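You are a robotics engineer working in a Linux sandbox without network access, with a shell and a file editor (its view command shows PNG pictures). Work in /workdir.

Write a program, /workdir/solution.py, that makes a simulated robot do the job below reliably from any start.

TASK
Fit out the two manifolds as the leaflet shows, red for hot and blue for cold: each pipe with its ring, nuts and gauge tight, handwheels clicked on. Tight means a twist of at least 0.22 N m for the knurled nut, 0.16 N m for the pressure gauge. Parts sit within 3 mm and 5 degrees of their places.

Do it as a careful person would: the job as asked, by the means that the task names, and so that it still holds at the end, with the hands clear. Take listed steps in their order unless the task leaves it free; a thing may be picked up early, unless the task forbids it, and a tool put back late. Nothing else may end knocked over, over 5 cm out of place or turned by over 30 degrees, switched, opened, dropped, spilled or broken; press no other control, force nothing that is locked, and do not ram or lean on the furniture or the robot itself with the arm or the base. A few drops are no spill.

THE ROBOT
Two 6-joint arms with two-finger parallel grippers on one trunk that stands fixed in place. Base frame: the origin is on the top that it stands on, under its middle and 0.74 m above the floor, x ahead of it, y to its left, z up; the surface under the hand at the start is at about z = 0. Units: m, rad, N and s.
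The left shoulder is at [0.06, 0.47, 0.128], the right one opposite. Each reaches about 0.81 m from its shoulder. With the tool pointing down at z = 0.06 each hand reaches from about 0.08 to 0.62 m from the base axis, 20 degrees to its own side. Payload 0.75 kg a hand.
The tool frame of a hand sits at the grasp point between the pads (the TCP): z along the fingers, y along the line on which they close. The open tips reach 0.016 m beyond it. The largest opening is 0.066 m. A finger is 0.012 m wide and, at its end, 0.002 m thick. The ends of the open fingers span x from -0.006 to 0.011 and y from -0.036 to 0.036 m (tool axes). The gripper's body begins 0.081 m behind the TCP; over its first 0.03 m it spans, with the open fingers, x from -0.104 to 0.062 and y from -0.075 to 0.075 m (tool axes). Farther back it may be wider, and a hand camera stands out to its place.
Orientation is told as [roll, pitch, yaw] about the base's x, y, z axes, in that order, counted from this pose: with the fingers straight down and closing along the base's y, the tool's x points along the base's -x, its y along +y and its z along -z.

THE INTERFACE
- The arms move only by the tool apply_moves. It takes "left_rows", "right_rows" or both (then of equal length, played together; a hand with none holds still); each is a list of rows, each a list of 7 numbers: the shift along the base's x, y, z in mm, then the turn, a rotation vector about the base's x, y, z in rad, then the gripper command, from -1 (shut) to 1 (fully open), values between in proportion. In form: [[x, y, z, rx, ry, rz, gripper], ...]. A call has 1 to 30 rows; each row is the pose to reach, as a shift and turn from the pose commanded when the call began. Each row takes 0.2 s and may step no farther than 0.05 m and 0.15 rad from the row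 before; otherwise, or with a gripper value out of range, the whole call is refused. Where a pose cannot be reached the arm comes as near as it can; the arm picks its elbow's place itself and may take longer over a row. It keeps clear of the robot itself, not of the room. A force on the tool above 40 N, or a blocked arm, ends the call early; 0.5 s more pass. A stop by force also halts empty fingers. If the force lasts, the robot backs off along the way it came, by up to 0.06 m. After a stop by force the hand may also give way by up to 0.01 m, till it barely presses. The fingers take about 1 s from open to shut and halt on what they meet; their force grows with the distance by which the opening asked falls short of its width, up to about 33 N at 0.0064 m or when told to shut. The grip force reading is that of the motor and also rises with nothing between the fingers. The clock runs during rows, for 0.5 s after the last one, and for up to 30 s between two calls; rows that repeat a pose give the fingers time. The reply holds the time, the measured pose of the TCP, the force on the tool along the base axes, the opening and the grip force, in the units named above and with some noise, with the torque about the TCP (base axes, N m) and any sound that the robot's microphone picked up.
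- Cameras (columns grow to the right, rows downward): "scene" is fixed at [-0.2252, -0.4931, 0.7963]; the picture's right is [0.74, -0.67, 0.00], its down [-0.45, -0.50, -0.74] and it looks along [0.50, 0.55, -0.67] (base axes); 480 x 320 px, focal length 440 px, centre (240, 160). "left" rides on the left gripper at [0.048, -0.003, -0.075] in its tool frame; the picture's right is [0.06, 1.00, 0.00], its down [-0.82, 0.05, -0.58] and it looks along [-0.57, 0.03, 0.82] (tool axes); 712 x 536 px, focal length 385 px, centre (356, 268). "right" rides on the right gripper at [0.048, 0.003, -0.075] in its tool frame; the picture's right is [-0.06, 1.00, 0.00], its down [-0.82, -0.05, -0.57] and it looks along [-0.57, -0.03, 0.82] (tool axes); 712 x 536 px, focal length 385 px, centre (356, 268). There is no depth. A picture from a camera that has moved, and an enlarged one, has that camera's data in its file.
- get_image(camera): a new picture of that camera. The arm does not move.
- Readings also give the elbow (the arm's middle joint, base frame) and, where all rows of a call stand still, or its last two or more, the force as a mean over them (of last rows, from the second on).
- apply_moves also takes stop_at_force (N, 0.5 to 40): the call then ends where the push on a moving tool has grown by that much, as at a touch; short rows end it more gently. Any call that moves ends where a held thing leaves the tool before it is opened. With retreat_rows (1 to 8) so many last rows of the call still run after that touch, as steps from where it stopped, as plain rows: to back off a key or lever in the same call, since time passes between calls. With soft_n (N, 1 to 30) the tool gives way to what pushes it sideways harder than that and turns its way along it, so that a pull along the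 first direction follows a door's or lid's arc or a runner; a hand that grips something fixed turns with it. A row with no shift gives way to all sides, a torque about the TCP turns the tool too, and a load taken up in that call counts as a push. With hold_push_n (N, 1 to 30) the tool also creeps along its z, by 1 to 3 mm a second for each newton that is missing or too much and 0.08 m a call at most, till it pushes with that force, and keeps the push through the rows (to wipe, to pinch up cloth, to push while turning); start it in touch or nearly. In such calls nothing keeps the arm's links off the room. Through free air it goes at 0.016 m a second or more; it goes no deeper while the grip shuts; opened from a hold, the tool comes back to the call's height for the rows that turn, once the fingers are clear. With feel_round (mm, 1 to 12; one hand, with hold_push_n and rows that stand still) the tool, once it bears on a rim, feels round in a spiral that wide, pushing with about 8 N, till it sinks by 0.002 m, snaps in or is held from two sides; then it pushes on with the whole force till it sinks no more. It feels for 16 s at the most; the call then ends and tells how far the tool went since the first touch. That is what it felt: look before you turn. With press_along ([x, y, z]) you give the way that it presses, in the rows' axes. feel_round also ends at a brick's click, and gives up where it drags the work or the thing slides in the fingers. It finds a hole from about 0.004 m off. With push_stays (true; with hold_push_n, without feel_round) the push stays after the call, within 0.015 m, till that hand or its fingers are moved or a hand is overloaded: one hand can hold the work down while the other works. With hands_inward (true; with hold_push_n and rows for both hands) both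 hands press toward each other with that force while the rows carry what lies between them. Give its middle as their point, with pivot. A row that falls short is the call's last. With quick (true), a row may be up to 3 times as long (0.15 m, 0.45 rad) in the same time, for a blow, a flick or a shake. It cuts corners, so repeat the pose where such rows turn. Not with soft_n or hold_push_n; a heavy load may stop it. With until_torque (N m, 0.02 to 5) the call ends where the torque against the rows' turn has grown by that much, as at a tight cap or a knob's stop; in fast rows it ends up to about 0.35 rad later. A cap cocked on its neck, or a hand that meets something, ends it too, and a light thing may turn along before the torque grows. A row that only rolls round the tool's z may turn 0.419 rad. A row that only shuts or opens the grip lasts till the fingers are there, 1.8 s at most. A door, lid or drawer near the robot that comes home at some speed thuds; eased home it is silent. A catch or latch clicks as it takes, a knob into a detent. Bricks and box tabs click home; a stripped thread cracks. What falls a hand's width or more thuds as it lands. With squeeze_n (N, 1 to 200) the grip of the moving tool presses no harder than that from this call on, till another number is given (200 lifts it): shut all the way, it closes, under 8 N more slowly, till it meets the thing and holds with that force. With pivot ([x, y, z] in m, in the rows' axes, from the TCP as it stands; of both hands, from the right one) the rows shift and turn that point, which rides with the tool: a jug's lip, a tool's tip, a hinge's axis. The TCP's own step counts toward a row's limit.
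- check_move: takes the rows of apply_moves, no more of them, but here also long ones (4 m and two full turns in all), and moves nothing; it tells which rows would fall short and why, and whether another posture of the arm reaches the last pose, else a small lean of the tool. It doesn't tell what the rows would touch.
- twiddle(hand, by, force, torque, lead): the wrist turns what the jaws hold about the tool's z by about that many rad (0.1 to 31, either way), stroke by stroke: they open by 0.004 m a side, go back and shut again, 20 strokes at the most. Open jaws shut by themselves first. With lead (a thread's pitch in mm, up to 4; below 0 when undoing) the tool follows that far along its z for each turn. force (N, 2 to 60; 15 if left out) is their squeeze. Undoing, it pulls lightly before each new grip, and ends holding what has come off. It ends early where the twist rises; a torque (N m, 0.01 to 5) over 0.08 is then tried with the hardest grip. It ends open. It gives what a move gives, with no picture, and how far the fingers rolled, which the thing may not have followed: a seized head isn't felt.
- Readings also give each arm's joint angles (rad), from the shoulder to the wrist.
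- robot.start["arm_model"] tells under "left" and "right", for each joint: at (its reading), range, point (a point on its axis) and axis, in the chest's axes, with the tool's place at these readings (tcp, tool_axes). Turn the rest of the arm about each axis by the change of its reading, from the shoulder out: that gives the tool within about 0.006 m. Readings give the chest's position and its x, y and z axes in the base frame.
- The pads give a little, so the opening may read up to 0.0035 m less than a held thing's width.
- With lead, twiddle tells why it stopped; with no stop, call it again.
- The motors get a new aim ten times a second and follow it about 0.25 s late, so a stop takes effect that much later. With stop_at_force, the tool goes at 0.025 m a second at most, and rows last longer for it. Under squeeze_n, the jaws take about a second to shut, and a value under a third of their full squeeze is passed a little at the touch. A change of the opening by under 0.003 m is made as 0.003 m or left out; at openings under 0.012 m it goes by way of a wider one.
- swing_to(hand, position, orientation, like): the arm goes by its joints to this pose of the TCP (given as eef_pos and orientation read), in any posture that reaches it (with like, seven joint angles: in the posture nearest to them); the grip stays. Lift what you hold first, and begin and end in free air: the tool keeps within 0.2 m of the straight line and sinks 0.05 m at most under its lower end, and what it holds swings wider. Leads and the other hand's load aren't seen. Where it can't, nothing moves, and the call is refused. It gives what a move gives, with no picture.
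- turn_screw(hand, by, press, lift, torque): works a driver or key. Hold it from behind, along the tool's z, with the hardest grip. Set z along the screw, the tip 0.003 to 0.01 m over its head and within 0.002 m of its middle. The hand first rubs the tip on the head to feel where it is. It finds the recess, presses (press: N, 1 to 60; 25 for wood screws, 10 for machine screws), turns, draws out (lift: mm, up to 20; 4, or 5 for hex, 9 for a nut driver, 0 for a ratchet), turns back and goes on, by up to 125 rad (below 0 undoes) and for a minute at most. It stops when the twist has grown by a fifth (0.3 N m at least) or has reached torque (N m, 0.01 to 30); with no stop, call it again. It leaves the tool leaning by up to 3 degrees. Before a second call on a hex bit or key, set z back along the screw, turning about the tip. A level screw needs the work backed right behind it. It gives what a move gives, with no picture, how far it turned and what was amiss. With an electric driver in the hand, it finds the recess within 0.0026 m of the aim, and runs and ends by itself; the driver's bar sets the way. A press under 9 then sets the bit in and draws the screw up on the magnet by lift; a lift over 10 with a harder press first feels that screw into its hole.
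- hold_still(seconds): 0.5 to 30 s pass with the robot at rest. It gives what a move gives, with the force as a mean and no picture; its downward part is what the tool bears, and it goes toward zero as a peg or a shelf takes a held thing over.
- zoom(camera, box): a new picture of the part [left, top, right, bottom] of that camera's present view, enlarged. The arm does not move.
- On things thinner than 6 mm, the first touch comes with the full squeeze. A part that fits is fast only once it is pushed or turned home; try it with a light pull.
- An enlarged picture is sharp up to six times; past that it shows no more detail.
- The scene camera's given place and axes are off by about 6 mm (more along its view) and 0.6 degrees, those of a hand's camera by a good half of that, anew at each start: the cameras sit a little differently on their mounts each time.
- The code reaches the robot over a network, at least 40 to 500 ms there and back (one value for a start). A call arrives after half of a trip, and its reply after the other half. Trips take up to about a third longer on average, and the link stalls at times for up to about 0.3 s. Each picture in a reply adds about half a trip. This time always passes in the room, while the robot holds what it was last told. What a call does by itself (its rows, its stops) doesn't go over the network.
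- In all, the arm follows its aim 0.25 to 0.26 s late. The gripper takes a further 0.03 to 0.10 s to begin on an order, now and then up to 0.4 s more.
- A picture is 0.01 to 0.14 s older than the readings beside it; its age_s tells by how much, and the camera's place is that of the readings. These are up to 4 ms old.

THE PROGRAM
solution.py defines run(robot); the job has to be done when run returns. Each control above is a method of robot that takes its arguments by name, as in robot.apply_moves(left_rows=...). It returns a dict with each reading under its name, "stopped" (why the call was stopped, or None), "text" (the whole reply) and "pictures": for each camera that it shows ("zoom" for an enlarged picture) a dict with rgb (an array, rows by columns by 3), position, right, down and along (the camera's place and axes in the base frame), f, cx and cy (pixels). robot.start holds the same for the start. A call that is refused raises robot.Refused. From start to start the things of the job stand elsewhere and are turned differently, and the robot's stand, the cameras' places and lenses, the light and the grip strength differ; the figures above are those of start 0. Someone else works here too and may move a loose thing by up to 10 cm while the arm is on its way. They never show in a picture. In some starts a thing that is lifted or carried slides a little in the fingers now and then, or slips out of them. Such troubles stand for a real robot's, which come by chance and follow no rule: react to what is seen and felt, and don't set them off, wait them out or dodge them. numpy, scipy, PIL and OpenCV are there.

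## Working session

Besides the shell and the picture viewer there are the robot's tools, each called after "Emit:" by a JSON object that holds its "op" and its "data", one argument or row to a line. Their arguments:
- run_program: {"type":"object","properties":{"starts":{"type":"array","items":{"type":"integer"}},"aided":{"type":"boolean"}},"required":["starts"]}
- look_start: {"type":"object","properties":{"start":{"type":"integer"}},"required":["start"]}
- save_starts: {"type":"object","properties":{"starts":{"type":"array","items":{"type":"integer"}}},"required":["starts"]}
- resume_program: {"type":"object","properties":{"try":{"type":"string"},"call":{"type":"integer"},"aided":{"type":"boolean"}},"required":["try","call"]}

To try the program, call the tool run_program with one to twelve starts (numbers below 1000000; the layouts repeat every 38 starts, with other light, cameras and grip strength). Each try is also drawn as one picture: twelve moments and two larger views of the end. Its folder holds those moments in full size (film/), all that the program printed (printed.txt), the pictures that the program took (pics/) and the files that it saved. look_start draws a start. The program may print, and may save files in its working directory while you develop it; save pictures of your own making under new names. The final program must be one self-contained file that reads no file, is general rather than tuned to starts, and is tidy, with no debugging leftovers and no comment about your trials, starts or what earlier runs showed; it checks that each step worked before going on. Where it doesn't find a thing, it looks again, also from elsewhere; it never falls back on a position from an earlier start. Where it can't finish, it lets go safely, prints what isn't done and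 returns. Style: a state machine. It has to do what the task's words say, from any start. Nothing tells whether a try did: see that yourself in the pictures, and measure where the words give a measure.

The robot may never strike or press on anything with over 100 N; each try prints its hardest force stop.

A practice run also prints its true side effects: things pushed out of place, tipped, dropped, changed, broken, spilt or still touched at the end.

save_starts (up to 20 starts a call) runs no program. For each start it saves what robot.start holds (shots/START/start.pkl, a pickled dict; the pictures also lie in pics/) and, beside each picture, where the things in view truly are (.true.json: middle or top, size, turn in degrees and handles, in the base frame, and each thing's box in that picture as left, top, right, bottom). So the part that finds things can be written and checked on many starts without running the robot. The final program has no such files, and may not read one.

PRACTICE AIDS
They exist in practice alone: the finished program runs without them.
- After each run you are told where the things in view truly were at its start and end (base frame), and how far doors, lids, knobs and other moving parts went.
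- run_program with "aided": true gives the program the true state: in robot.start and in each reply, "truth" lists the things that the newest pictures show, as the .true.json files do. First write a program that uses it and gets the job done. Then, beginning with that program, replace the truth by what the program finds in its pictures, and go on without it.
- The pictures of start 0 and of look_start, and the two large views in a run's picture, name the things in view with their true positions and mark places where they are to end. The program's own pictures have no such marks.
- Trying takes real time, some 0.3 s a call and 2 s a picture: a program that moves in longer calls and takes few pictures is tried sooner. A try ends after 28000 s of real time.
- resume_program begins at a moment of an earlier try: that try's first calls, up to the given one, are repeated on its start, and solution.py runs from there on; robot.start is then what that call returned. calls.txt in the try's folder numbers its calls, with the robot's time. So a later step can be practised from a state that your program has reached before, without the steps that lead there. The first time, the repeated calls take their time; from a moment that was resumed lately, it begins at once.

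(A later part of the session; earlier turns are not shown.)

```bash
cd /workdir; cat src/55_table.py src/60_plan.py
```

```text
# ---------------------------------------------------------------- the table and what stands on it

class Part:
    def __init__(self, kind, T, score=1.0):
        self.kind, self.T, self.score = kind, T, score

    @property
    def at(self):
        return self.T[:3, 3]

    @property
    def axis(self):
        return self.T[:3, 2]

    @property
    def rest(self):
        """How high its middle is over what it lies on."""
        return min(self.kind.rests, key=lambda rest: abs(rest[0] - lean(self.axis)))[1]

    def rod(self):
        return self.at - self.kind.half * self.axis, self.at + self.kind.half * self.axis, self.kind.radius


def quality(view, eye, points):
    """How well a picture, were it taken from that pose, shows the points: best from near and from above."""
    seen = carry(inverse(eye), points)
    distance = norm(seen)
    steepness = (eye[2, 3] - points[..., 2]) / distance
    return view.sees(view.pixel(seen)) * (seen[..., 2] > 0.04) * np.minimum(0.35 / distance, 1.5) * steepness ** 2


def disc(radius):
    return cv2.getStructuringElement(cv2.MORPH_ELLIPSE, (2 * radius + 1, 2 * radius + 1))


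class Table:
    """Maps where bare wood was seen and which parts are where, and gives the heights that the hands must clear."""
    CELL, CORNER, SIZE = 0.003, np.array([-0.06, -0.72]), (290, 540)
    STEEPNESS, BLOCK_HEIGHT, TALLEST, ELBOW_ROOM = 2.5, 0.03, 0.22, 0.165

    def __init__(self, calibration):
        self.calibration, self.loose, self.mounted = calibration, [], []
        self.cells = grid(*(self.CORNER[k] + self.CELL * np.arange(self.SIZE[k]) for k in (0, 1)), [0])
        self.seen, self.wood, self.warmth = np.zeros((3, len(self.cells)), np.float32)
        self.trodden = np.zeros(self.SIZE, np.uint8)
        self.ground = self.walls(self.trodden)

    def cell(self, points):
        return np.round((points[..., :2] - self.CORNER) / self.CELL).astype(int).clip(0, np.subtract(self.SIZE, 1))

    def on_plate(self, points, margin=0.0):
        return np.all(abs(carry(inverse(self.calibration.plate), points)[..., :2]) < np.add(PLATE_HALF, margin), -1)

    def rods(self, but=None):
        parts = [part.rod() for part in self.loose + self.mounted if part is not but]
        return moved_rods(self.calibration.plate, MANIFOLDS.rods) + parts

    def rods_around(self, place):
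        """What may hide a part at that place: all but itself and what it sits on."""
        return [(a, b, radius) for a, b, radius in self.rods() if norm((a + b - 2 * place)[:2]) > 0.03]

    def walls(self, bare):
        """A wall may stand to either side, beyond the shoulders and the last bare wood."""
        y = self.cells[:, 1].reshape(self.SIZE)
        known = [arm.shoulder[1] + arm.sign * self.ELBOW_ROOM for arm in self.calibration.arms]
        known += y[0, bare.sum(0) > 15].tolist()
        return ((y < min(known)) | (y > max(known))).astype(np.float32)

    def survey(self, view):
        """Notes where a picture shows wood. Wooden blocks show by their warmer colour."""
        weight = quality(view, view.eye, self.cells)
        pixels = view.pixel(carry(inverse(view.eye), self.cells + 0.008 * Z))
        r, g, b = view.sample(cv2.blur(view.rgb, (3, 3)), pixels).T
        total = r + g + b + 8
        brown, red = (r - b) / total, (r - g) / total
        wood = weight * ((brown > 0.05) & (brown < 0.27) & (red > 0.015) & (red < 0.62 * brown) & (total > 50))
        self.seen += weight
        if (wood > 0.3).sum() > 500:
            self.wood += wood
            self.warmth += wood * (brown + red - np.median((brown + red)[wood > 0.3]))

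    def tread(self, part, margin):
        """Takes the table to be bare that far around a part."""
        ends = [self.cell(end)[::-1].tolist() for end in part.rod()[:2]]
        cv2.line(self.trodden, *ends, 1, 2 * int((part.kind.radius + margin) / self.CELL) + 1)

    def map(self):
        """Whatever is neither bare wood nor a known thing may rise steeply."""
        for part in self.loose:
            self.tread(part, 0.01)
        known = self.on_plate(self.cells, 0.008) | (self.cells[:, 0] < 0.02)
        for arm in self.calibration.arms:
            known |= norm((self.cells - arm.shoulder)[:, :2]) < BASE_RADIUS + 0.03
        wood = (self.wood > np.maximum(0.25 * self.seen, 0.08)).reshape(self.SIZE)
        bare = cv2.medianBlur(self.trodden | wood | known.reshape(self.SIZE), 5)
        bare = cv2.morphologyEx(bare, cv2.MORPH_OPEN, disc(2))
        _, regions, stats, _ = cv2.connectedComponentsWithStats(bare)
        bare &= stats[regions, cv2.CC_STAT_AREA] > 2000
        warm = (~known & (self.warmth > 0.055 * self.wood + 1e-3)).reshape(self.SIZE) & (1 - self.trodden)
        blocks = self.BLOCK_HEIGHT * cv2.morphologyEx(warm, cv2.MORPH_OPEN, disc(4))
        cones = np.minimum(self.STEEPNESS * self.CELL * cv2.distanceTransform(1 - bare, cv2.DIST_L2, 5), self.TALLEST)
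        self.ground = np.maximum.reduce([cones, blocks.astype(np.float32), self.walls(bare & wood)])

    def heights(self, but=None, spare=None):
        """The obstacles, but for one part and for what stands upright within 2 cm of the place 'spare'."""
        heights = self.ground.copy()
        if but is None or not self.on_plate(but.at):
            heights = np.maximum(heights, PLATE_TOP * self.on_plate(self.cells).reshape(self.SIZE), dtype=np.float32)
        robot = [(arm.shoulder * (1, 1, 0), arm.shoulder * (1, 1, 0) + top * Z, radius) for arm in self.calibration.arms
                 for top, radius in ((0.027, BASE_RADIUS), (0.17, TURRET_RADIUS))] + [(0 * Z, Z, MAST_RADIUS)]
        for a, b, radius in self.rods(but) + robot:
            if spare is None or max(norm((a - spare)[:2]), norm((b - spare)[:2])) > 0.02:
                stamp = np.zeros(self.SIZE, np.float32)
                top = max(a[2], b[2]) + radius * norm(unit(b - a)[:2])
                cv2.line(stamp, self.cell(a)[::-1].tolist(), self.cell(b)[::-1].tolist(), top, round(2 * radius / self.CELL))
                heights = np.maximum(heights, stamp)
        return heights

    # -- finding parts

    def rate(self, views, kind, T, reach, covers=()):
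        """Tries shifts of a part along the table, and gives the one that most of its edges bear out."""
        rods = self.rods_around(T[:3, 3])
        rated = [(quality(view, view.eye, T[:3, 3]), view) for view in views]
        rated = sorted((item for item in rated if item[0] > 0.05), key=lambda item: -item[0])[:5]
        rated = [item for item in rated if not hidden(T[None, :3, 3], item[1].eye[:3, 3], rods)[0]]
        for step, count in ((reach / 5, 5), (reach / 15, 2)):
            shifts = grid(*[step * np.arange(-count, count + 1)] * 2, [0])
            shown, matched = np.full(len(shifts), 4.0), np.zeros(len(shifts))
            for weight, view in rated:
                counts = view.match(kind.shape, inverse(view.eye) @ T, shifts @ view.eye[:3, :3], covers)
                shown, matched = shown + weight ** 2 * counts[0], matched + weight ** 2 * counts[1]
            scores = matched / shown
            T = shifted(T, shifts[np.argmax(scores - 0.2 * norm(shifts))])
        return Part(kind, T, scores.max())

    def blobs(self, views, kind, height):
        """Where patches of the kind's colour and about its size are, if they are at that height."""
        places, end = [], np.pi * kind.radius ** 2
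        for view in views:
            _, _, stats, middles = cv2.connectedComponentsWithStats(view.paint(kind.colour))
            rays = view.ray(middles) @ view.eye[:3, :3].T
            depths = (height - view.eye[2, 3]) / np.minimum(rays[:, 2], -1e-3)
            areas = stats[:, cv2.CC_STAT_AREA] * (depths / view.f) ** 2
            found = view.eye[:3, 3] + rays * depths[:, None]
            likely = (areas > 0.2 * end) & (areas < 2 * end + 8 * kind.radius * kind.half)
            for place in found[likely & (quality(view, view.eye, found) > 0.15)]:
                if self.ground[tuple(self.cell(place))] < 0.07 and all(norm(place - other) > 0.007 for other in places):
                    places.append(place)
        return places

    def spot(self, fresh, views, kind, rests):
        """All in the fresh views that may be a part of that kind lying in one of those ways, the likeliest first."""
        found = []
        for angle, height in rests:
            for place in self.blobs(fresh, kind, height + kind.face * np.cos(angle)):
                if hidden(place[None] * (1, 1, 0), place + Z, self.rods())[0]:
                    continue
                for yaw in np.arange(0, np.pi * (2 - kind.two_way), np.pi / 12) if np.sin(angle) > 0.1 else [0]:
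                    axes = about_z(yaw) @ about_y(angle)
                    at = place - kind.face * axes[:, 2]
                    for floor in (0, PLATE_TOP) if self.on_plate(at, 0.01) else (0,):
                        found.append(self.rate(views, kind, pose(axes, at + floor * Z), 0.014))
        free = [part for part in found if not hidden(part.at[None], part.at + Z, self.rods())[0]
                and (part.at[2] > part.rest + PLATE_TOP / 2) == self.on_plate(part.at)]
        return sorted(free, key=lambda part: -part.score)

    def examine(self, view, part, reach):
        """Fits a part in a close picture, within 'reach' of where it is thought to be."""
        rods = [rod for rod in self.rods(part) if norm(rod[0] + rod[1] - 2 * part.at) > 0.02]
        rough = self.rate([view], part.kind, part.T, reach, moved_rods(inverse(part.T), rods))
        upright = abs(part.axis[2]) > 0.99
        sway = 0.01 if upright else 0.15
        spread = np.diag([2 * MM, 2 * MM, 1.5 * MM, sway, sway, 0])
        fit = view.best_fit(part.kind.shape, inverse(view.eye) @ rough.T, spread, moved_rods(inverse(rough.T), rods))
        T = view.eye @ fit.T
        axes = part.T[:3, :3] if upright else about_z(np.arctan2(T[1, 2], T[0, 2])) @ about_y(lean(T[:3, 2]))
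        return Part(part.kind, pose(axes, T[:3, 3]), (rough.score + fit.share) / 2)


# ---------------------------------------------------------------- planning

PINCH, TIPS = np.array([3.5, 0, 11]) * MM, 0.016
BODY = np.r_[grid(np.linspace(-0.104, 0.062, 15), np.linspace(-0.075, 0.075, 13), [-0.079]),
             grid(np.linspace(-0.104, 0.062, 5), np.linspace(-0.075, 0.075, 5), [-0.111]),
             grid([0.04, 0.068], [-0.022, 0, 0.022], [-0.066, -0.09])]
LINK = 0.035 * np.r_[np.eye(3), -np.eye(3)]
HAND_BALLS = np.array([(x, side * y, z, radius) for side in (1, -1) for x, y, z, radius in
                       ((2, 22, 4, 18), (-29, 25, -74, 27), (2, 30, -54, 37))]) * MM
SPINS = np.arange(0, 2 * np.pi, np.pi / 12)
STEEPEST, HOVER, HIGHEST = 1.05, 0.045, 0.32


@functools.lru_cache(32)
def finger_points(opening):
    one = np.vstack([grid(np.linspace(max(-1.5 - 0.37 * t, -25), min(9 + 0.2 * t, 22), 3),
                          (0.1 * t, min(2 + 0.42 * t, 9 + 0.25 * t)), [-t]) for t in (0, 5, 10, 16, 24, 33, 43, 54, 66, 80)])
    one = one * MM + (0, opening / 2, TIPS)
    return np.r_[one, one * (1, -1, 1)]


def part_points(kind, hold):
    rim = np.array([about_z(spin)[:, 0] for spin in SPINS[::3]]) * kind.radius
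    return carry(hold, np.r_[rim + kind.half * Z, rim - kind.half * Z])


def hold_at(kind, angle):
    """The pose in the tool of a part that is held with its axis at that angle to the fingers."""
    return pose(about_y(angle) @ DOWN, PINCH) @ pose(at=-kind.pinch * Z)


def tilt(tool):
    return lean(-tool[:3, 2])


def parking(arm):
    return pose(DOWN, arm.shoulder * (1, 1, 0) + (0.28, -0.03 * arm.sign, 0.3))


def hover_over(tool):
    return shifted(tool, HOVER * unit(Z - tool[:3, 2]))


def raised(tool, rise, aside=0.0):
    """The pose so much higher, and so far aside that the hand's camera looks past a held part."""
    return shifted(tool, rise * Z - aside * unit(tool[:3, 0] * (1, 1, 0)))


def leeway(arm, tool):
    """How much nearer the arm would let its hand come to its own base or to the mast."""
    balls = carry(tool, HAND_BALLS[:, :3])
    return min((norm(balls - centre) - HAND_BALLS[:, 3]).min() - radius
               for centre, radius in (((*arm.shoulder[:2], 0.054), 0.105), (0.042 * Z, 0.049)))


def ladder(arm, T, top):
    """Joint angles that lift the tool from T to that height, drawing it in or out where the arm needs that."""
    rungs = []
    while T[2, 3] < top - 0.002:
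        T = shifted(T, min(0.012 + 0.006 * len(rungs), 0.028, top - T[2, 3]) * Z)
        outward = unit((T[:3, 3] - arm.shoulder) * (1, 1, 0))
        choices = (shifted(T, k * MM * outward) for k in (0, -5, 5, -10, 10, -20, 20, -35, 35))
        T = next((choice for choice in choices if arm.reaches(choice)), None)
        if T is None:
            break
        rungs.append((T[2, 3], arm.joints(T)))
    return rungs


class Terrain:
    """A height map, and the poses and routes that keep a hand clear of it."""
    MARGINS = np.array([-3, -1, 0, 1, 2, 3, 5, 7, 10])

    def __init__(self, table, but=None, spare=None):
        self.table, self.heights = table, table.heights(but, spare)
        heights = np.where(self.heights > 0, self.heights, np.float32(-1))
        self.layers = np.array([(cv2.dilate if k > 0 else cv2.erode)(heights, disc(abs(k))) + k * table.CELL
                                for k in self.MARGINS.tolist()])

    def clearance(self, points):
        i, j = self.table.cell(points).T
        return np.r_[-6, self.MARGINS][(points[:, 2] > self.layers[:, i, j]).all(1).sum()] * self.table.CELL

    def crowding(self, arm, tool, fingers, passing=False):
        """Near 0 with room to spare, 4 at a touch, more in a collision. Fingers need more room in passing."""
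        q = arm.backward(tool)
        places = arm.chain(q)[0]
        corner = arm.shoulder + 0.3 * (about_z(q[0]) @ about_y(q[1]))[:, 2]
        links = np.r_[np.linspace(places[2], places[3], 7), [carry(tool, -0.15 * Z), corner]]
        body = np.r_[carry(tool, BODY), (links[:, None] + LINK).reshape(-1, 3)]
        fingers = carry(tool, fingers)
        wide = min(self.clearance(body), body[:, 2].min())
        if passing:
            return 4 * np.exp(-min(wide, self.clearance(fingers), fingers[:, 2].min()) / 0.007)
        return 4 * np.exp(-np.array([wide / 0.007, self.clearance(fingers) / 0.003, leeway(arm, tool) / 0.006])).sum()

    def route(self, arm, goal, fingers):
        """The joint path to a pose: straight up, across at the lowest height with room, straight down."""
        start = arm.tool()
        ups, downs = ([(T[2, 3], q)] + ladder(arm, T, HIGHEST) for T, q in ((start, arm.q), (goal, arm.joints(goal))))
        best = np.inf, None
        for height in np.arange(min(start[2, 3], goal[2, 3]), HIGHEST + 0.05, 0.025):
            up, down = ([q for _, q in rungs[:1 + sum(z < height - 0.004 for z, _ in rungs)]] for rungs in (ups, downs))
            swing = np.linspace(up[-1], down[-1], int(abs((down[-1] - up[-1]) * (1, 1, 1, 0.5, 0.5, 0.2)).max() / 0.04) + 2)
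            cost = sum(self.crowding(arm, arm.forward(q + arm.errors[:6]), fingers, True) - 0.054 for q in swing)
            if cost + 3 * height < best[0]:
                best = cost + 3 * height, up[1:] + up[-1:] + down[-1:] + down[::-1]
            if cost < 0.1:
                break
        return best[1]

    def rate(self, arm, tool, opening, *above):
        """The cost of working at a pose that is reached from the poses 'above'."""
        if tilt(tool) > STEEPEST or not (arm.reaches(tool, 0.06) and all(arm.reaches(T, 0.04) for T in above)):
            return np.inf
        q, fingers = arm.backward(tool), finger_points(opening)
        stretch = max(0.95 - min(arm.backward(T)[2] for T in (tool, *above)), 0) / 0.3
        return (max(self.crowding(arm, T, fingers) for T in (tool, above[0]))
                + 0.8 * tilt(tool) ** 2 + stretch ** 2 + 0.03 * q[5] ** 2 + 3 * max(abs(q[5]) - 2.5, 0))

    def grasps(self, arm, part, failed):
        """For each angle in the hand, the cheapest way to take a part: cost, tool pose and the part's pose in it."""
        kind, found = part.kind, []
        floor = PLATE_TOP * self.table.on_plate(part.at)
        for angle in np.arange(-3, 3.01, 0.2):
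            best = np.inf, None, None
            for flip, spin in itertools.product((np.eye(3), DOWN)[:1 + kind.two_way], SPINS):
                T = part.T @ pose(flip @ about_z(spin))
                tool = T @ inverse(hold_at(kind, angle))
                if tilt(tool) < STEEPEST and abs(tool[2, 1]) < 0.2:
                    lift = max(floor + MM - carry(tool, finger_points(kind.opening))[:, 2].min(), 0)
                    tool = shifted(tool, lift * Z)
                    cost = self.rate(arm, tool, kind.opening, hover_over(tool)) + (lift / 0.004) ** 2
                    cost += sum(3 for other in failed if norm(gap(tool, other) * (30, 30, 30, 1, 1, 1)) < 0.5)
                    if cost < best[0]:
                        best = cost, tool, inverse(tool) @ T
            if best[0] < np.inf:
                found.append(best)
        return found

    def placing(self, arm, kind, hold, foot, rise, aside=0.0):
        """The cheapest way to bring a held part down upright with its foot at a place: cost and tool pose."""
        tools = [pose(about_z(spin), foot + kind.half * Z) @ inverse(hold) for spin in SPINS]
        return min(((self.rate(arm, tool, kind.opening, raised(tool, rise, aside), raised(tool, rise)), tool)
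                    for tool in tools), key=lambda item: item[0])

    def clearings(self, mounter):
        """Free places on the table where the mounting arm can take a part from straight above, the best first."""
        room = cv2.distanceTransform((self.heights == 0).astype(np.uint8), cv2.DIST_L2, 5).ravel() * self.table.CELL
        cells = self.table.cells
        reach = norm((cells - mounter.shoulder)[:, :2])
        worth = np.minimum(room, 0.06) - 0.05 * norm(cells - self.table.calibration.plate[:3, 3])
        worth[(reach < 0.25) | (reach > 0.53) | (cells[:, 0] < 0.1) | (room < 0.035)] = -1
        places = []
        while len(places) < 12 and worth.max() > -1:
            places.append(cells[worth.argmax()])
            worth[norm(cells - places[-1]) < 0.05] = -1
        return places

    def setting_down(self, arm, kind, hold, places):
        """The cheapest way to stand a held part in one of the clearings: cost and tool pose."""
        best = np.inf, None
        for rank, place in enumerate(places):
            cost, tool = self.placing(arm, kind, hold, place, HOVER)
            if cost + 0.1 * rank < best[0]:
                best = cost + 0.1 * rank, tool
            if best[0] < 0.1 * rank + 0.8 * tilt(hold) ** 2 + 0.5:
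                break
        return best


class Scout:
    """Picks the poses from which a hand's camera shows most of what has not been seen well yet."""

    def __init__(self, table, arms):
        self.table, self.cells = table, grid(np.arange(0, 0.72, 0.025), np.arange(-0.5, 0.8, 0.025), [0])
        self.lookouts = {arm: self.find_lookouts(arm) for arm in arms}
        self.shown = {arm: np.array([quality(arm.camera.sample, T @ arm.camera.mount, self.cells)
                                     for T in self.lookouts[arm]], np.float32) for arm in arms}
        self.focus(np.zeros(3), 1)

    @staticmethod
    def find_lookouts(arm):
        found = []
        for heading, reach, pitch, roll in grid(np.radians(np.arange(-75, 16, 15)) * arm.sign, [0.24, 0.32, 0.4, 0.47],
                                                [-0.3, 0, 0.3], [-2.6, -1.5, 0, 1.5, 2.6]):
            T = pose(about_z(heading) @ about_y(-pitch) @ about_z(roll) @ DOWN,
                     arm.shoulder * (1, 1, 0) + about_z(heading) @ (reach, 0, 0.28))
            if arm.reaches(T, 0.1):
                found.append(T)
        return found

    def focus(self, centre, radius):
        """Forgets the pictures so far, and wants to see the table around a place."""
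        self.need = 1 / (1 + (norm((self.cells - centre)[:, :2]) / radius) ** 4)
        self.views, self.used, self.rounds = [], 0, 0

    def best(self, arm, terrain, need):
        """The gain and the pose of the arm's best lookout that is clear of the terrain."""
        gains = self.shown[arm] @ need
        for k, T in enumerate(self.lookouts[arm]):
            gains[k] *= 1 - 0.03 * abs(arm.backward(T) - arm.q).sum()
            gains[k] *= all(view.arm is not arm or norm(gap(view.eye, T @ arm.camera.mount) * (8, 8, 8, 1, 1, 1)) > 0.4
                            for view in self.views)
        for k in np.argsort(-gains):
            if terrain.crowding(arm, self.lookouts[arm][k], finger_points(FULL_OPENING), True) < 0.3:
                return gains[k], self.lookouts[arm][k]
        raise Halt('no lookout is clear')

    def note(self, view):
        self.views.append(view)
        shown = ~hidden(self.cells + 0.015 * Z, view.eye[:3, 3], self.table.rods())
        self.need *= 1 - 0.6 * shown * np.minimum(quality(view, view.eye, self.cells), 1)
```

```bash
cd /workdir; cat src/70_job.py
```

```text
# ---------------------------------------------------------------- the state machine

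class Job:
    """Each state is a method that does one step, checks it, and returns the next state."""
    MOST_SETBACKS, MOST_VIEWS, RELAY_COST, TOO_COSTLY = 18, 30, 2.5, 25
    STROKE, FREE_TURN, MOST_TURN, PAD_MIDDLE = 2.72, 16.5, 36, 3.5 * MM

    def __init__(self, robot):
        self.robot, self.arms = robot, [Arm(robot, side) for side in ('left', 'right')]
        self.arm = self.mounter = self.arms[0]
        self.calibration = Calibration(self.arms)
        self.table = Table(self.calibration)
        self.scout = Scout(self.table, self.arms)
        self.seats, self.undone, self.decoys = list(SEATS), [], []
        self.part = self.hold = self.goal = self.terrain = self.entry = None
        self.start_seat()

    def run(self, state):
        retries = {self.approach: self.choose, self.grasp: self.choose, self.aim: self.carry, self.insert: self.carry,
                   self.set_down: self.carry, self.release: self.check, self.tighten: self.screw,
                   self.screw: self.check, self.press: self.check, self.finish: None}
        while state:
            if self.setbacks > self.MOST_SETBACKS and state not in (self.finish, self.done):
                state = self.skip
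            try:
                state = state()
            except (Halt, self.robot.Refused):
                state = self.recover(retries.get(state, state))

    # -- helpers

    @property
    def seat(self):
        return self.seats[0]

    def start_seat(self):
        self.setbacks, self.turned, self.failed, self.fastened = 0, 0, [], False

    def on_seat(self, height):
        return carry(self.calibration.plate, (*self.seat.place, height))

    def missing(self, kind):
        return sum(seat.kind is kind for seat in self.seats) - sum(part.kind is kind for part in self.table.loose)

    def holding(self):
        return abs(self.arm.opening - self.part.kind.width) < 0.004

    def held_point(self, height):
        """A point on the held part's axis, so far above its foot, in the tool's frame."""
        return carry(self.hold, (height - self.part.kind.half) * Z)

    def travel(self, goal, opening=None):
        """Takes the hand, with what it holds, to a pose."""
        arm = self.arm
        fingers = finger_points(round(max(arm.opening, opening or 0), 3))
        if self.hold is not None:
            fingers = np.r_[fingers, part_points(self.part.kind, self.hold)]
        path = Terrain(self.table).route(arm, goal, fingers)
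        if opening is not None:
            arm.ask_opening(opening)
        arm.follow(path, rest=True)
        if self.hold is not None and not self.holding():
            raise Halt('the part is gone')

    def lift(self, height):
        """Raises the hand straight up until its tips are at that height."""
        rungs = ladder(self.arm, self.arm.tool(), height + TIPS)
        if rungs:
            self.arm.follow([q for _, q in rungs], rest=True)

    def use(self, arm):
        if arm is not self.arm:
            self.travel(parking(self.arm))
            self.arm = arm

    def look(self):
        """Takes a picture with the hand in use, and learns from the plate if it shows."""
        view, rods = self.arm.look(), []
        if self.calibration.place is not None:
            parts = self.table.loose + self.table.mounted
            if self.hold is not None:
                parts = parts + [Part(self.part.kind, self.arm.tool() @ self.hold)]
            rods = moved_rods(inverse(self.calibration.plate), [part.rod() for part in parts])
        self.calibration.sight(view, rods)
        return view

    def look_out(self, arms):
        """Takes the most telling picture that one of these arms can; an arm must first see the plate."""
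        terrain, choices = Terrain(self.table), []
        for arm in arms:
            need = self.table.on_plate(self.scout.cells) * 1.0 if self.calibration.count(arm) < 2 else self.scout.need
            gain, lookout = self.scout.best(arm, terrain, need)
            choices.append((gain * (1.4 if arm is self.arm else 1), arm, lookout))
        _, arm, lookout = max(choices, key=lambda choice: choice[0])
        self.use(arm)
        self.travel(lookout, FULL_OPENING)
        self.scout.note(self.look())

    def upright(self, roll, tips, x):
        """The tool straight down over the seat: its wrist rolled so, its tips at that height, the seat's axis at x."""
        at = self.on_seat(tips + TIPS)
        toward = at - self.arm.shoulder
        axes = about_z(np.arctan2(toward[1], toward[0])) @ DOWN
        axes = axes @ about_z(roll - self.arm.joints(pose(axes, at))[5])
        return pose(axes, at - x * axes[:, 0])

    def seating(self, terrain, hold):
        seat = self.seat
        return terrain.placing(self.mounter, seat.kind, hold, self.on_seat(seat.lands), seat.rise, seat.aside)

    # -- states that find things

    def wake(self):
        for arm in self.arms:
            arm.anchor()
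        return self.find_plate

    def find_plate(self):
        other = self.arms[1]
        other.follow([other.joints(parking(other))], rest=True)
        for yaw, y in itertools.product((0, -0.9, 0.9), (0.2, 0.32, 0.1)):
            self.arm.follow([self.arm.joints(pose(about_z(yaw) @ DOWN, (0.24, y, 0.3)))], rest=True)
            view = self.look()
            if self.calibration.place is not None:
                self.scout.focus(self.calibration.plate[:3, 3], 0.42)
                self.scout.note(view)
                return self.survey
        return self.finish

    def survey(self):
        for arm, count in zip(self.arms, (7, 4)):
            while sum(view.arm is arm for view in self.scout.views) < count:
                self.look_out([arm])
        return self.search

    def search(self):
        """Looks on for the parts whose places aren't known, and takes less sure finds as it goes on."""
        table, scout = self.table, self.scout
        for _ in range(2):
            self.look_out(self.arms)
        views = [locate(view) for view in scout.views]
        fresh, scout.used = views[scout.used:], len(views)
        for view in fresh:
            table.survey(view)
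        table.map()
        scout.rounds += 1
        least = max(0.65 - 0.05 * scout.rounds, 0.45)
        for kind in dict.fromkeys(seat.kind for seat in self.seats):
            for pictures, rests in ((views, kind.rests[:1]), (fresh, kind.rests[1:])):
                if self.missing(kind) > 0:
                    self.admit([part for part in table.spot(pictures, views, kind, rests) if part.score > least])
        table.map()
        wanted = any(self.missing(seat.kind) > 0 for seat in self.seats)
        if any(part.kind is self.seat.kind for part in table.loose) and (not wanted or scout.rounds > 3):
            return self.choose
        return self.search if len(views) < self.MOST_VIEWS else self.skip

    def admit(self, finds):
        """Adds as many of the finds to the loose parts as are missing, but none where something else is known to be."""
        for part in finds:
            known = self.table.loose + [decoy for decoy in self.decoys if decoy.kind is part.kind]
            if self.missing(part.kind) > 0 and all(norm(part.at - other.at) > 0.015 for other in known):
                self.table.loose.append(part)

    def lost(self, place):
        self.setbacks += 1
        self.scout.focus(place, 0.14)
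        return self.search

    # -- states that fetch a part

    def choose(self):
        """Plans which part to take for the next seat, with which hand and how."""
        if not self.seats:
            return self.finish
        kind = self.seat.kind
        parts = [part for part in self.table.loose if part.kind is kind]
        if not parts:
            self.scout.focus(self.calibration.plate[:3, 3], 0.42)
            return self.search
        at_seat, choices = Terrain(self.table, spare=self.on_seat(0)), []
        clearings = at_seat.clearings(self.mounter)
        for part in parts:
            terrain = Terrain(self.table, but=part)
            choices += [(cost + 1 - part.score, part, arm, tool, hold)
                        for arm in self.arms for cost, tool, hold in terrain.grasps(arm, part, self.failed)]
        best = self.TOO_COSTLY, None
        for cost, part, arm, tool, hold in sorted(choices, key=lambda choice: choice[0]):
            if arm is self.mounter and cost < best[0]:
                best = min(best, (cost + self.seating(at_seat, hold)[0] + 2 * tilt(hold) ** 2, (part, arm, tool)),
                           key=lambda item: item[0])
            if cost + self.RELAY_COST < best[0]:
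                best = min(best, (cost + self.RELAY_COST + at_seat.setting_down(arm, kind, hold, clearings)[0],
                                  (part, arm, tool)), key=lambda item: item[0])
        if best[1] is None:
            self.table.tread(parts[0], 0.012 + 0.003 * self.setbacks)
            self.setbacks += 1
            return self.lost(parts[0].at)
        self.part, arm, self.goal = best[1]
        self.failed.append(self.goal)
        self.use(arm)
        return self.approach

    def approach(self):
        """Looks at the part from just above it."""
        part = self.part
        self.travel(hover_over(self.goal), part.kind.opening)
        found = self.table.examine(self.look(), part, 0.015)
        change = gap(part.T, found.T)
        if found.score < 0.45:
            self.table.loose.remove(part)
            if part.score < 0.6:
                self.decoys.append(part)
            return self.lost(part.at)
        self.goal = found.T @ inverse(part.T) @ self.goal
        part.T, part.score = found.T, max(part.score, found.score)
        if norm(change[:3]) > 0.007 or norm(change[3:]) > 0.15:
            self.failed.pop()
            self.setbacks += 1
            return self.choose
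        return self.grasp

    def grasp(self):
        arm, part = self.arm, self.part
        arm.glide(self.goal, 0.012, touch=True)
        arm.settle(self.goal, PINCH, within=1.2 * MM, touch=True)
        miss = carry(arm.tool(), PINCH) - carry(self.goal, PINCH)
        if norm(miss) > 5 * MM or miss[2] > 0.55 * part.kind.half:
            raise Halt('something is in the way')
        arm.relax()
        arm.shut()
        if not self.holding():
            arm.open(part.kind.opening)
            raise Halt('the fingers missed')
        self.failed.pop()
        hold = inverse(arm.tool()) @ part.T
        if part.kind.two_way and hold[2, 2] > 0:
            hold = hold @ pose(DOWN)
        axis = unit(hold[:3, 2] * (1, 0, 1))
        self.hold = pose(align(hold[:3, 2], axis) @ hold[:3, :3], hold[:3, 3] * (1, 0, 1))
        self.table.loose.remove(part)
        return self.carry

    def carry(self):
        """Decides whether the held part can go to its seat as it is held, or must first be stood on the table."""
        terrain = Terrain(self.table, spare=self.on_seat(0))
        direct, self.goal = self.seating(terrain, self.hold) if self.arm is self.mounter else (np.inf, None)
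        direct += 2 * tilt(self.hold) ** 2
        if direct > self.RELAY_COST:
            cost, tool = terrain.setting_down(self.arm, self.part.kind, self.hold, terrain.clearings(self.mounter))
            if cost + self.RELAY_COST + 1 < direct:
                self.goal = tool
                return self.set_down
        return self.aim if direct < np.inf else self.skip

    def refit_hold(self, view):
        """Finds how the part sits in the fingers now, and rights the goal by that. Tells whether the goal still does.

        A ring's picture tells little of its angle, so it is taken to have turned only where that fits far better.
        """
        kind, before, mount = self.part.kind, self.hold, self.arm.camera.mount
        best, least = None, 0.5
        for angle in [None] * (kind is RING) + sorted(np.arange(-6, 7) * 0.25, key=abs):
            hold = pose(about_y(angle or 0), PINCH) @ pose(at=-PINCH) @ before
            spread = np.diag([3 * MM, 0.3 * MM, 3 * MM, 0.01, 0.1 * (angle is not None), 0])[:, [0, 2, 1, 3, 4]]
            fit = view.best_fit(kind.shape, inverse(mount) @ hold, lever(inverse(hold) @ pose(at=PINCH)) @ spread)
            if fit.share > least:
                best, least = fit, fit.share + 0.05
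            if least > 0.7:
                break
        if best is None:
            raise Halt('the held part does not show')
        self.hold = mount @ best.T
        axes = align((self.goal @ self.hold)[:3, 2], Z) @ self.goal[:3, :3]
        self.goal = pose(axes, (self.goal @ before)[:3, 3] - axes @ self.hold[:3, 3])
        change = gap(before, self.hold)
        return norm(change[:3]) < 0.005 and norm(change[3:5]) < 0.12

    def set_down(self):
        """Stands the held part in a clearing, from where the mounting arm can take it well."""
        arm, kind = self.arm, self.part.kind
        self.travel(raised(self.goal, HOVER))
        if not (self.refit_hold(self.look()) and arm.reaches(self.goal)):
            self.setbacks += 1
            return self.carry
        arm.glide(raised(self.goal, 0.008), 0.012)
        arm.glide(raised(self.goal, -1.5 * MM), 0.004, touch=True)
        arm.relax()
        place = (arm.tool() @ self.hold)[:3, 3]
        self.hold = None
        self.table.loose.append(Part(kind, pose(at=(*place[:2], kind.half))))
        arm.open(kind.opening)
        self.setbacks += 1
        return self.choose

    # -- states that mount it

    def aim(self):
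        """Looks at the held part and at its seat from close by."""
        seat = self.seat
        self.travel(raised(self.goal, seat.rise, seat.aside))
        view = self.look()
        if not self.holding():
            raise Halt('the part is gone')
        if not (self.refit_hold(view) and self.arm.reaches(raised(self.goal, seat.rise))):
            self.setbacks += 1
            return self.carry
        self.entry = self.on_seat(seat.meets)
        if seat.on_pipe:
            pipe, T = PIPES[seat.manifold], pose(at=self.on_seat(0.1))
            spread = lever(pose(at=-0.035 * Z)) @ np.diag([0.4 * MM, 0.4 * MM, 0.5 * MM, 0.03, 0.03, 0])
            rods = [Part(seat.kind, self.arm.tool() @ self.hold).rod(), (self.on_seat(0), self.on_seat(0.09), 0.012)]
            fit = view.fit(pipe.shape, inverse(view.eye) @ T, spread, (12, 10, 8, 6, 4, 3, 2, 2), moved_rods(inverse(T), rods))
            if fit.share < 0.4:
                raise Halt('the pipe does not show')
            self.entry = carry(view.eye @ fit.T, pipe.half * Z)
        return self.insert

    def insert(self):
        """Lowers the part in steps, each only a light push beyond where it is. Where it sticks, it tries to the side."""
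        arm, seat = self.arm, self.seat
        guide, axes = self.held_point(seat.meets - seat.catches), self.goal[:3, :3]
        end = self.on_seat(seat.lands + seat.meets - seat.catches)

        def at(foot, side=0):
            share = (seat.catches - foot) / (seat.catches - seat.lands)
            point = self.entry + np.clip(share, 0, 1) * (end - self.entry) * (1, 1, 0) + (foot - seat.catches) * Z
            return pose(axes, point + side - axes @ guide)

        arm.glide(at(seat.meets + 0.012), 0.015)
        arm.glide(at(seat.catches + 0.004), 0.008, touch=seat.catches < seat.meets)
        foot, side, stalls = seat.catches + 0.003, 0, 0
        arm.settle(at(foot), guide, touch=seat.catches < seat.meets)
        while stalls < 5 and self.holding():
            sliding = seat.on_pipe and seat.lands + 0.012 < foot < seat.catches - 0.006
            wanted = max(foot - (0.02 if sliding else 0.007), seat.lands + 0.005 if sliding else seat.lands - 0.003)
            arm.glide(at(wanted, side), 0.008 if sliding else 0.004, touch=True)
            miss = carry(arm.tool(), guide) - carry(at(wanted), guide)
            before, foot = foot, wanted + miss[2]
            if norm(miss[:2]) > 0.007:
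                break
            if foot < seat.lands + 0.0015 or foot < seat.lands + 0.0028 and foot > before - 0.001:
                return self.release
            if foot > before - 0.002 and foot > seat.lands + 0.0028:
                side = 1.3 * MM * (stalls > 0) * about_z(2.4 * (stalls + self.setbacks))[:, 0]
                arm.glide(at(foot + 0.002, side), touch=True)
                stalls += 1
        raise Halt('the part did not go in')

    def release(self):
        self.arm.relax()
        self.hold = None
        self.arm.open(self.seat.kind.opening)
        return self.screw if self.seat.twist else self.press if self.seat.clicks else self.check

    def straddle(self, roll, x):
        """Turns the open fingers round the seated part, centred so as not to drag it along, and readies them to grip."""
        arm, tips = self.arm, self.seat.tips
        arm.open(min(self.seat.kind.width + 0.013, FULL_OPENING))
        arm.settle(self.upright(arm.q[5], tips, 0), within=1.5 * MM, rest=True)
        arm.roll(roll)
        arm.settle(self.upright(roll, tips, x), within=MM)
        arm.relax()

    def screw(self):
        """Runs the part down its thread with a light grip, stroke by stroke, until it turns harder."""
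        arm = self.arm
        while self.turned < self.MOST_TURN:
            self.straddle(-self.STROKE, 0.5 * MM)
            arm.shut(squeeze=14)
            if not self.holding():
                arm.open(self.seat.kind.opening)
                self.setbacks += 3
                return self.check
            while arm.q[5] < self.STROKE - 0.1:
                before, free = arm.q[5], self.FREE_TURN - self.turned
                pace, span = (0.39, free) if free > 0.5 else (0.08, 2.3)
                stopped = arm.roll(min(before + span, self.STROKE), pace, until_torque=0.12)['stopped']
                self.turned += arm.q[5] - before
                if stopped or arm.twist > 0.17:
                    arm.relax()
                    return self.tighten
            arm.relax()
        self.turned = 0
        raise Halt('the thread does not take')

    def tighten(self):
        """Twists with the full grip, in small steps, until the wrist reads the torque that is wanted."""
        arm, seat = self.arm, self.seat
        self.straddle(arm.q[5] - np.pi * (arm.q[5] > 1.9), self.PAD_MIDDLE)
        arm.shut()
        start, twists = arm.q[5], [0, 0, 0]
        while np.mean(twists[-3:]) < seat.twist and arm.q[5] - start < 0.7 and len(twists) < 60:
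            arm.roll(arm.aim[5] + np.clip((seat.twist - twists[-1]) / 5, 0.012, 0.04))
            twists.append(arm.twist)
        self.fastened = np.mean(twists[-3:]) > 0.8 * seat.twist and self.holding()
        arm.relax()
        arm.open(seat.kind.opening)
        if not self.fastened:
            raise Halt('it is not tight')
        return self.done

    def press(self):
        """Presses on the handwheel's hub with shut fingertips until it clicks."""
        arm, seat = self.arm, self.seat
        top = seat.lands + 2 * seat.kind.half
        self.lift(top + 0.012)
        arm.shut()
        roll = arm.q[5]
        arm.glide(self.upright(roll, top + 0.009, self.PAD_MIDDLE), 0.01)
        arm.settle(self.upright(roll, top + 0.007, self.PAD_MIDDLE), within=MM)
        for depth in np.arange(0.003, 0.026, 0.0025):
            self.fastened = 'snap' in arm.glide(self.upright(roll, top - depth, self.PAD_MIDDLE), 0.005, touch=True)['text']
            if self.fastened or arm.push > 35:
                break
        self.lift(top + 0.02)
        if not self.fastened:
            raise Halt('there was no click')
        return self.done

    def check(self):
        """Looks whether the part sits on its seat."""
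        seat, kind = self.seat, self.seat.kind
        part = Part(kind, pose(at=self.on_seat(seat.lands + kind.half)))
        for roll in (self.arm.q[5], wrap(self.arm.q[5] + 2)):
            tips = max(part.at[2] + kind.half + 0.03, seat.meets + 0.012)
            self.travel(self.upright(np.clip(roll, -2.6, 2.6), tips, -0.012), FULL_OPENING)
            if self.table.examine(self.look(), part, 0.003).score > 0.45:
                return self.screw if seat.twist else self.press if seat.clicks else self.done
        return self.lost(part.at)

    def done(self):
        seat = self.seat
        self.table.mounted.append(Part(seat.kind, pose(at=self.on_seat(seat.home + seat.kind.half))))
        self.seats.pop(0)
        self.start_seat()
        return self.choose

    # -- states for when things go wrong, and the end

    def recover(self, retry):
        """Backs off after a halt, and goes on with the state 'retry' unless the part was dropped."""
        arm = self.arm
        self.setbacks += 1
        place = arm.tool()[:3, 3]
        try:
            arm.relax()
            if self.hold is None and arm.grip < -0.9:
                arm.open(min(arm.opening + 0.012, FULL_OPENING))
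            self.lift(place[2] + 0.03)
        except (Halt, self.robot.Refused):
            self.setbacks += 1
        if self.hold is not None and not self.holding():
            self.hold = None
            over_seat = arm is self.mounter and norm((place - self.on_seat(0))[:2]) < 0.02
            return self.check if over_seat else self.lost(place)
        return retry

    def skip(self):
        """Gives up the present seat and those that build on it."""
        if self.hold is not None or self.calibration.place is None or not self.seats:
            return self.finish
        self.undone += [seat for seat in self.seats if seat.place == self.seat.place]
        self.seats = [seat for seat in self.seats if seat not in self.undone]
        self.start_seat()
        return self.choose

    def finish(self):
        for seat in self.undone + self.seats:
            print('Not done:', seat.name)
        if self.calibration.place is not None:
            self.travel(parking(self.arm))
        return None


def run(robot):
    job = Job(robot)
    job.run(job.wake)
```

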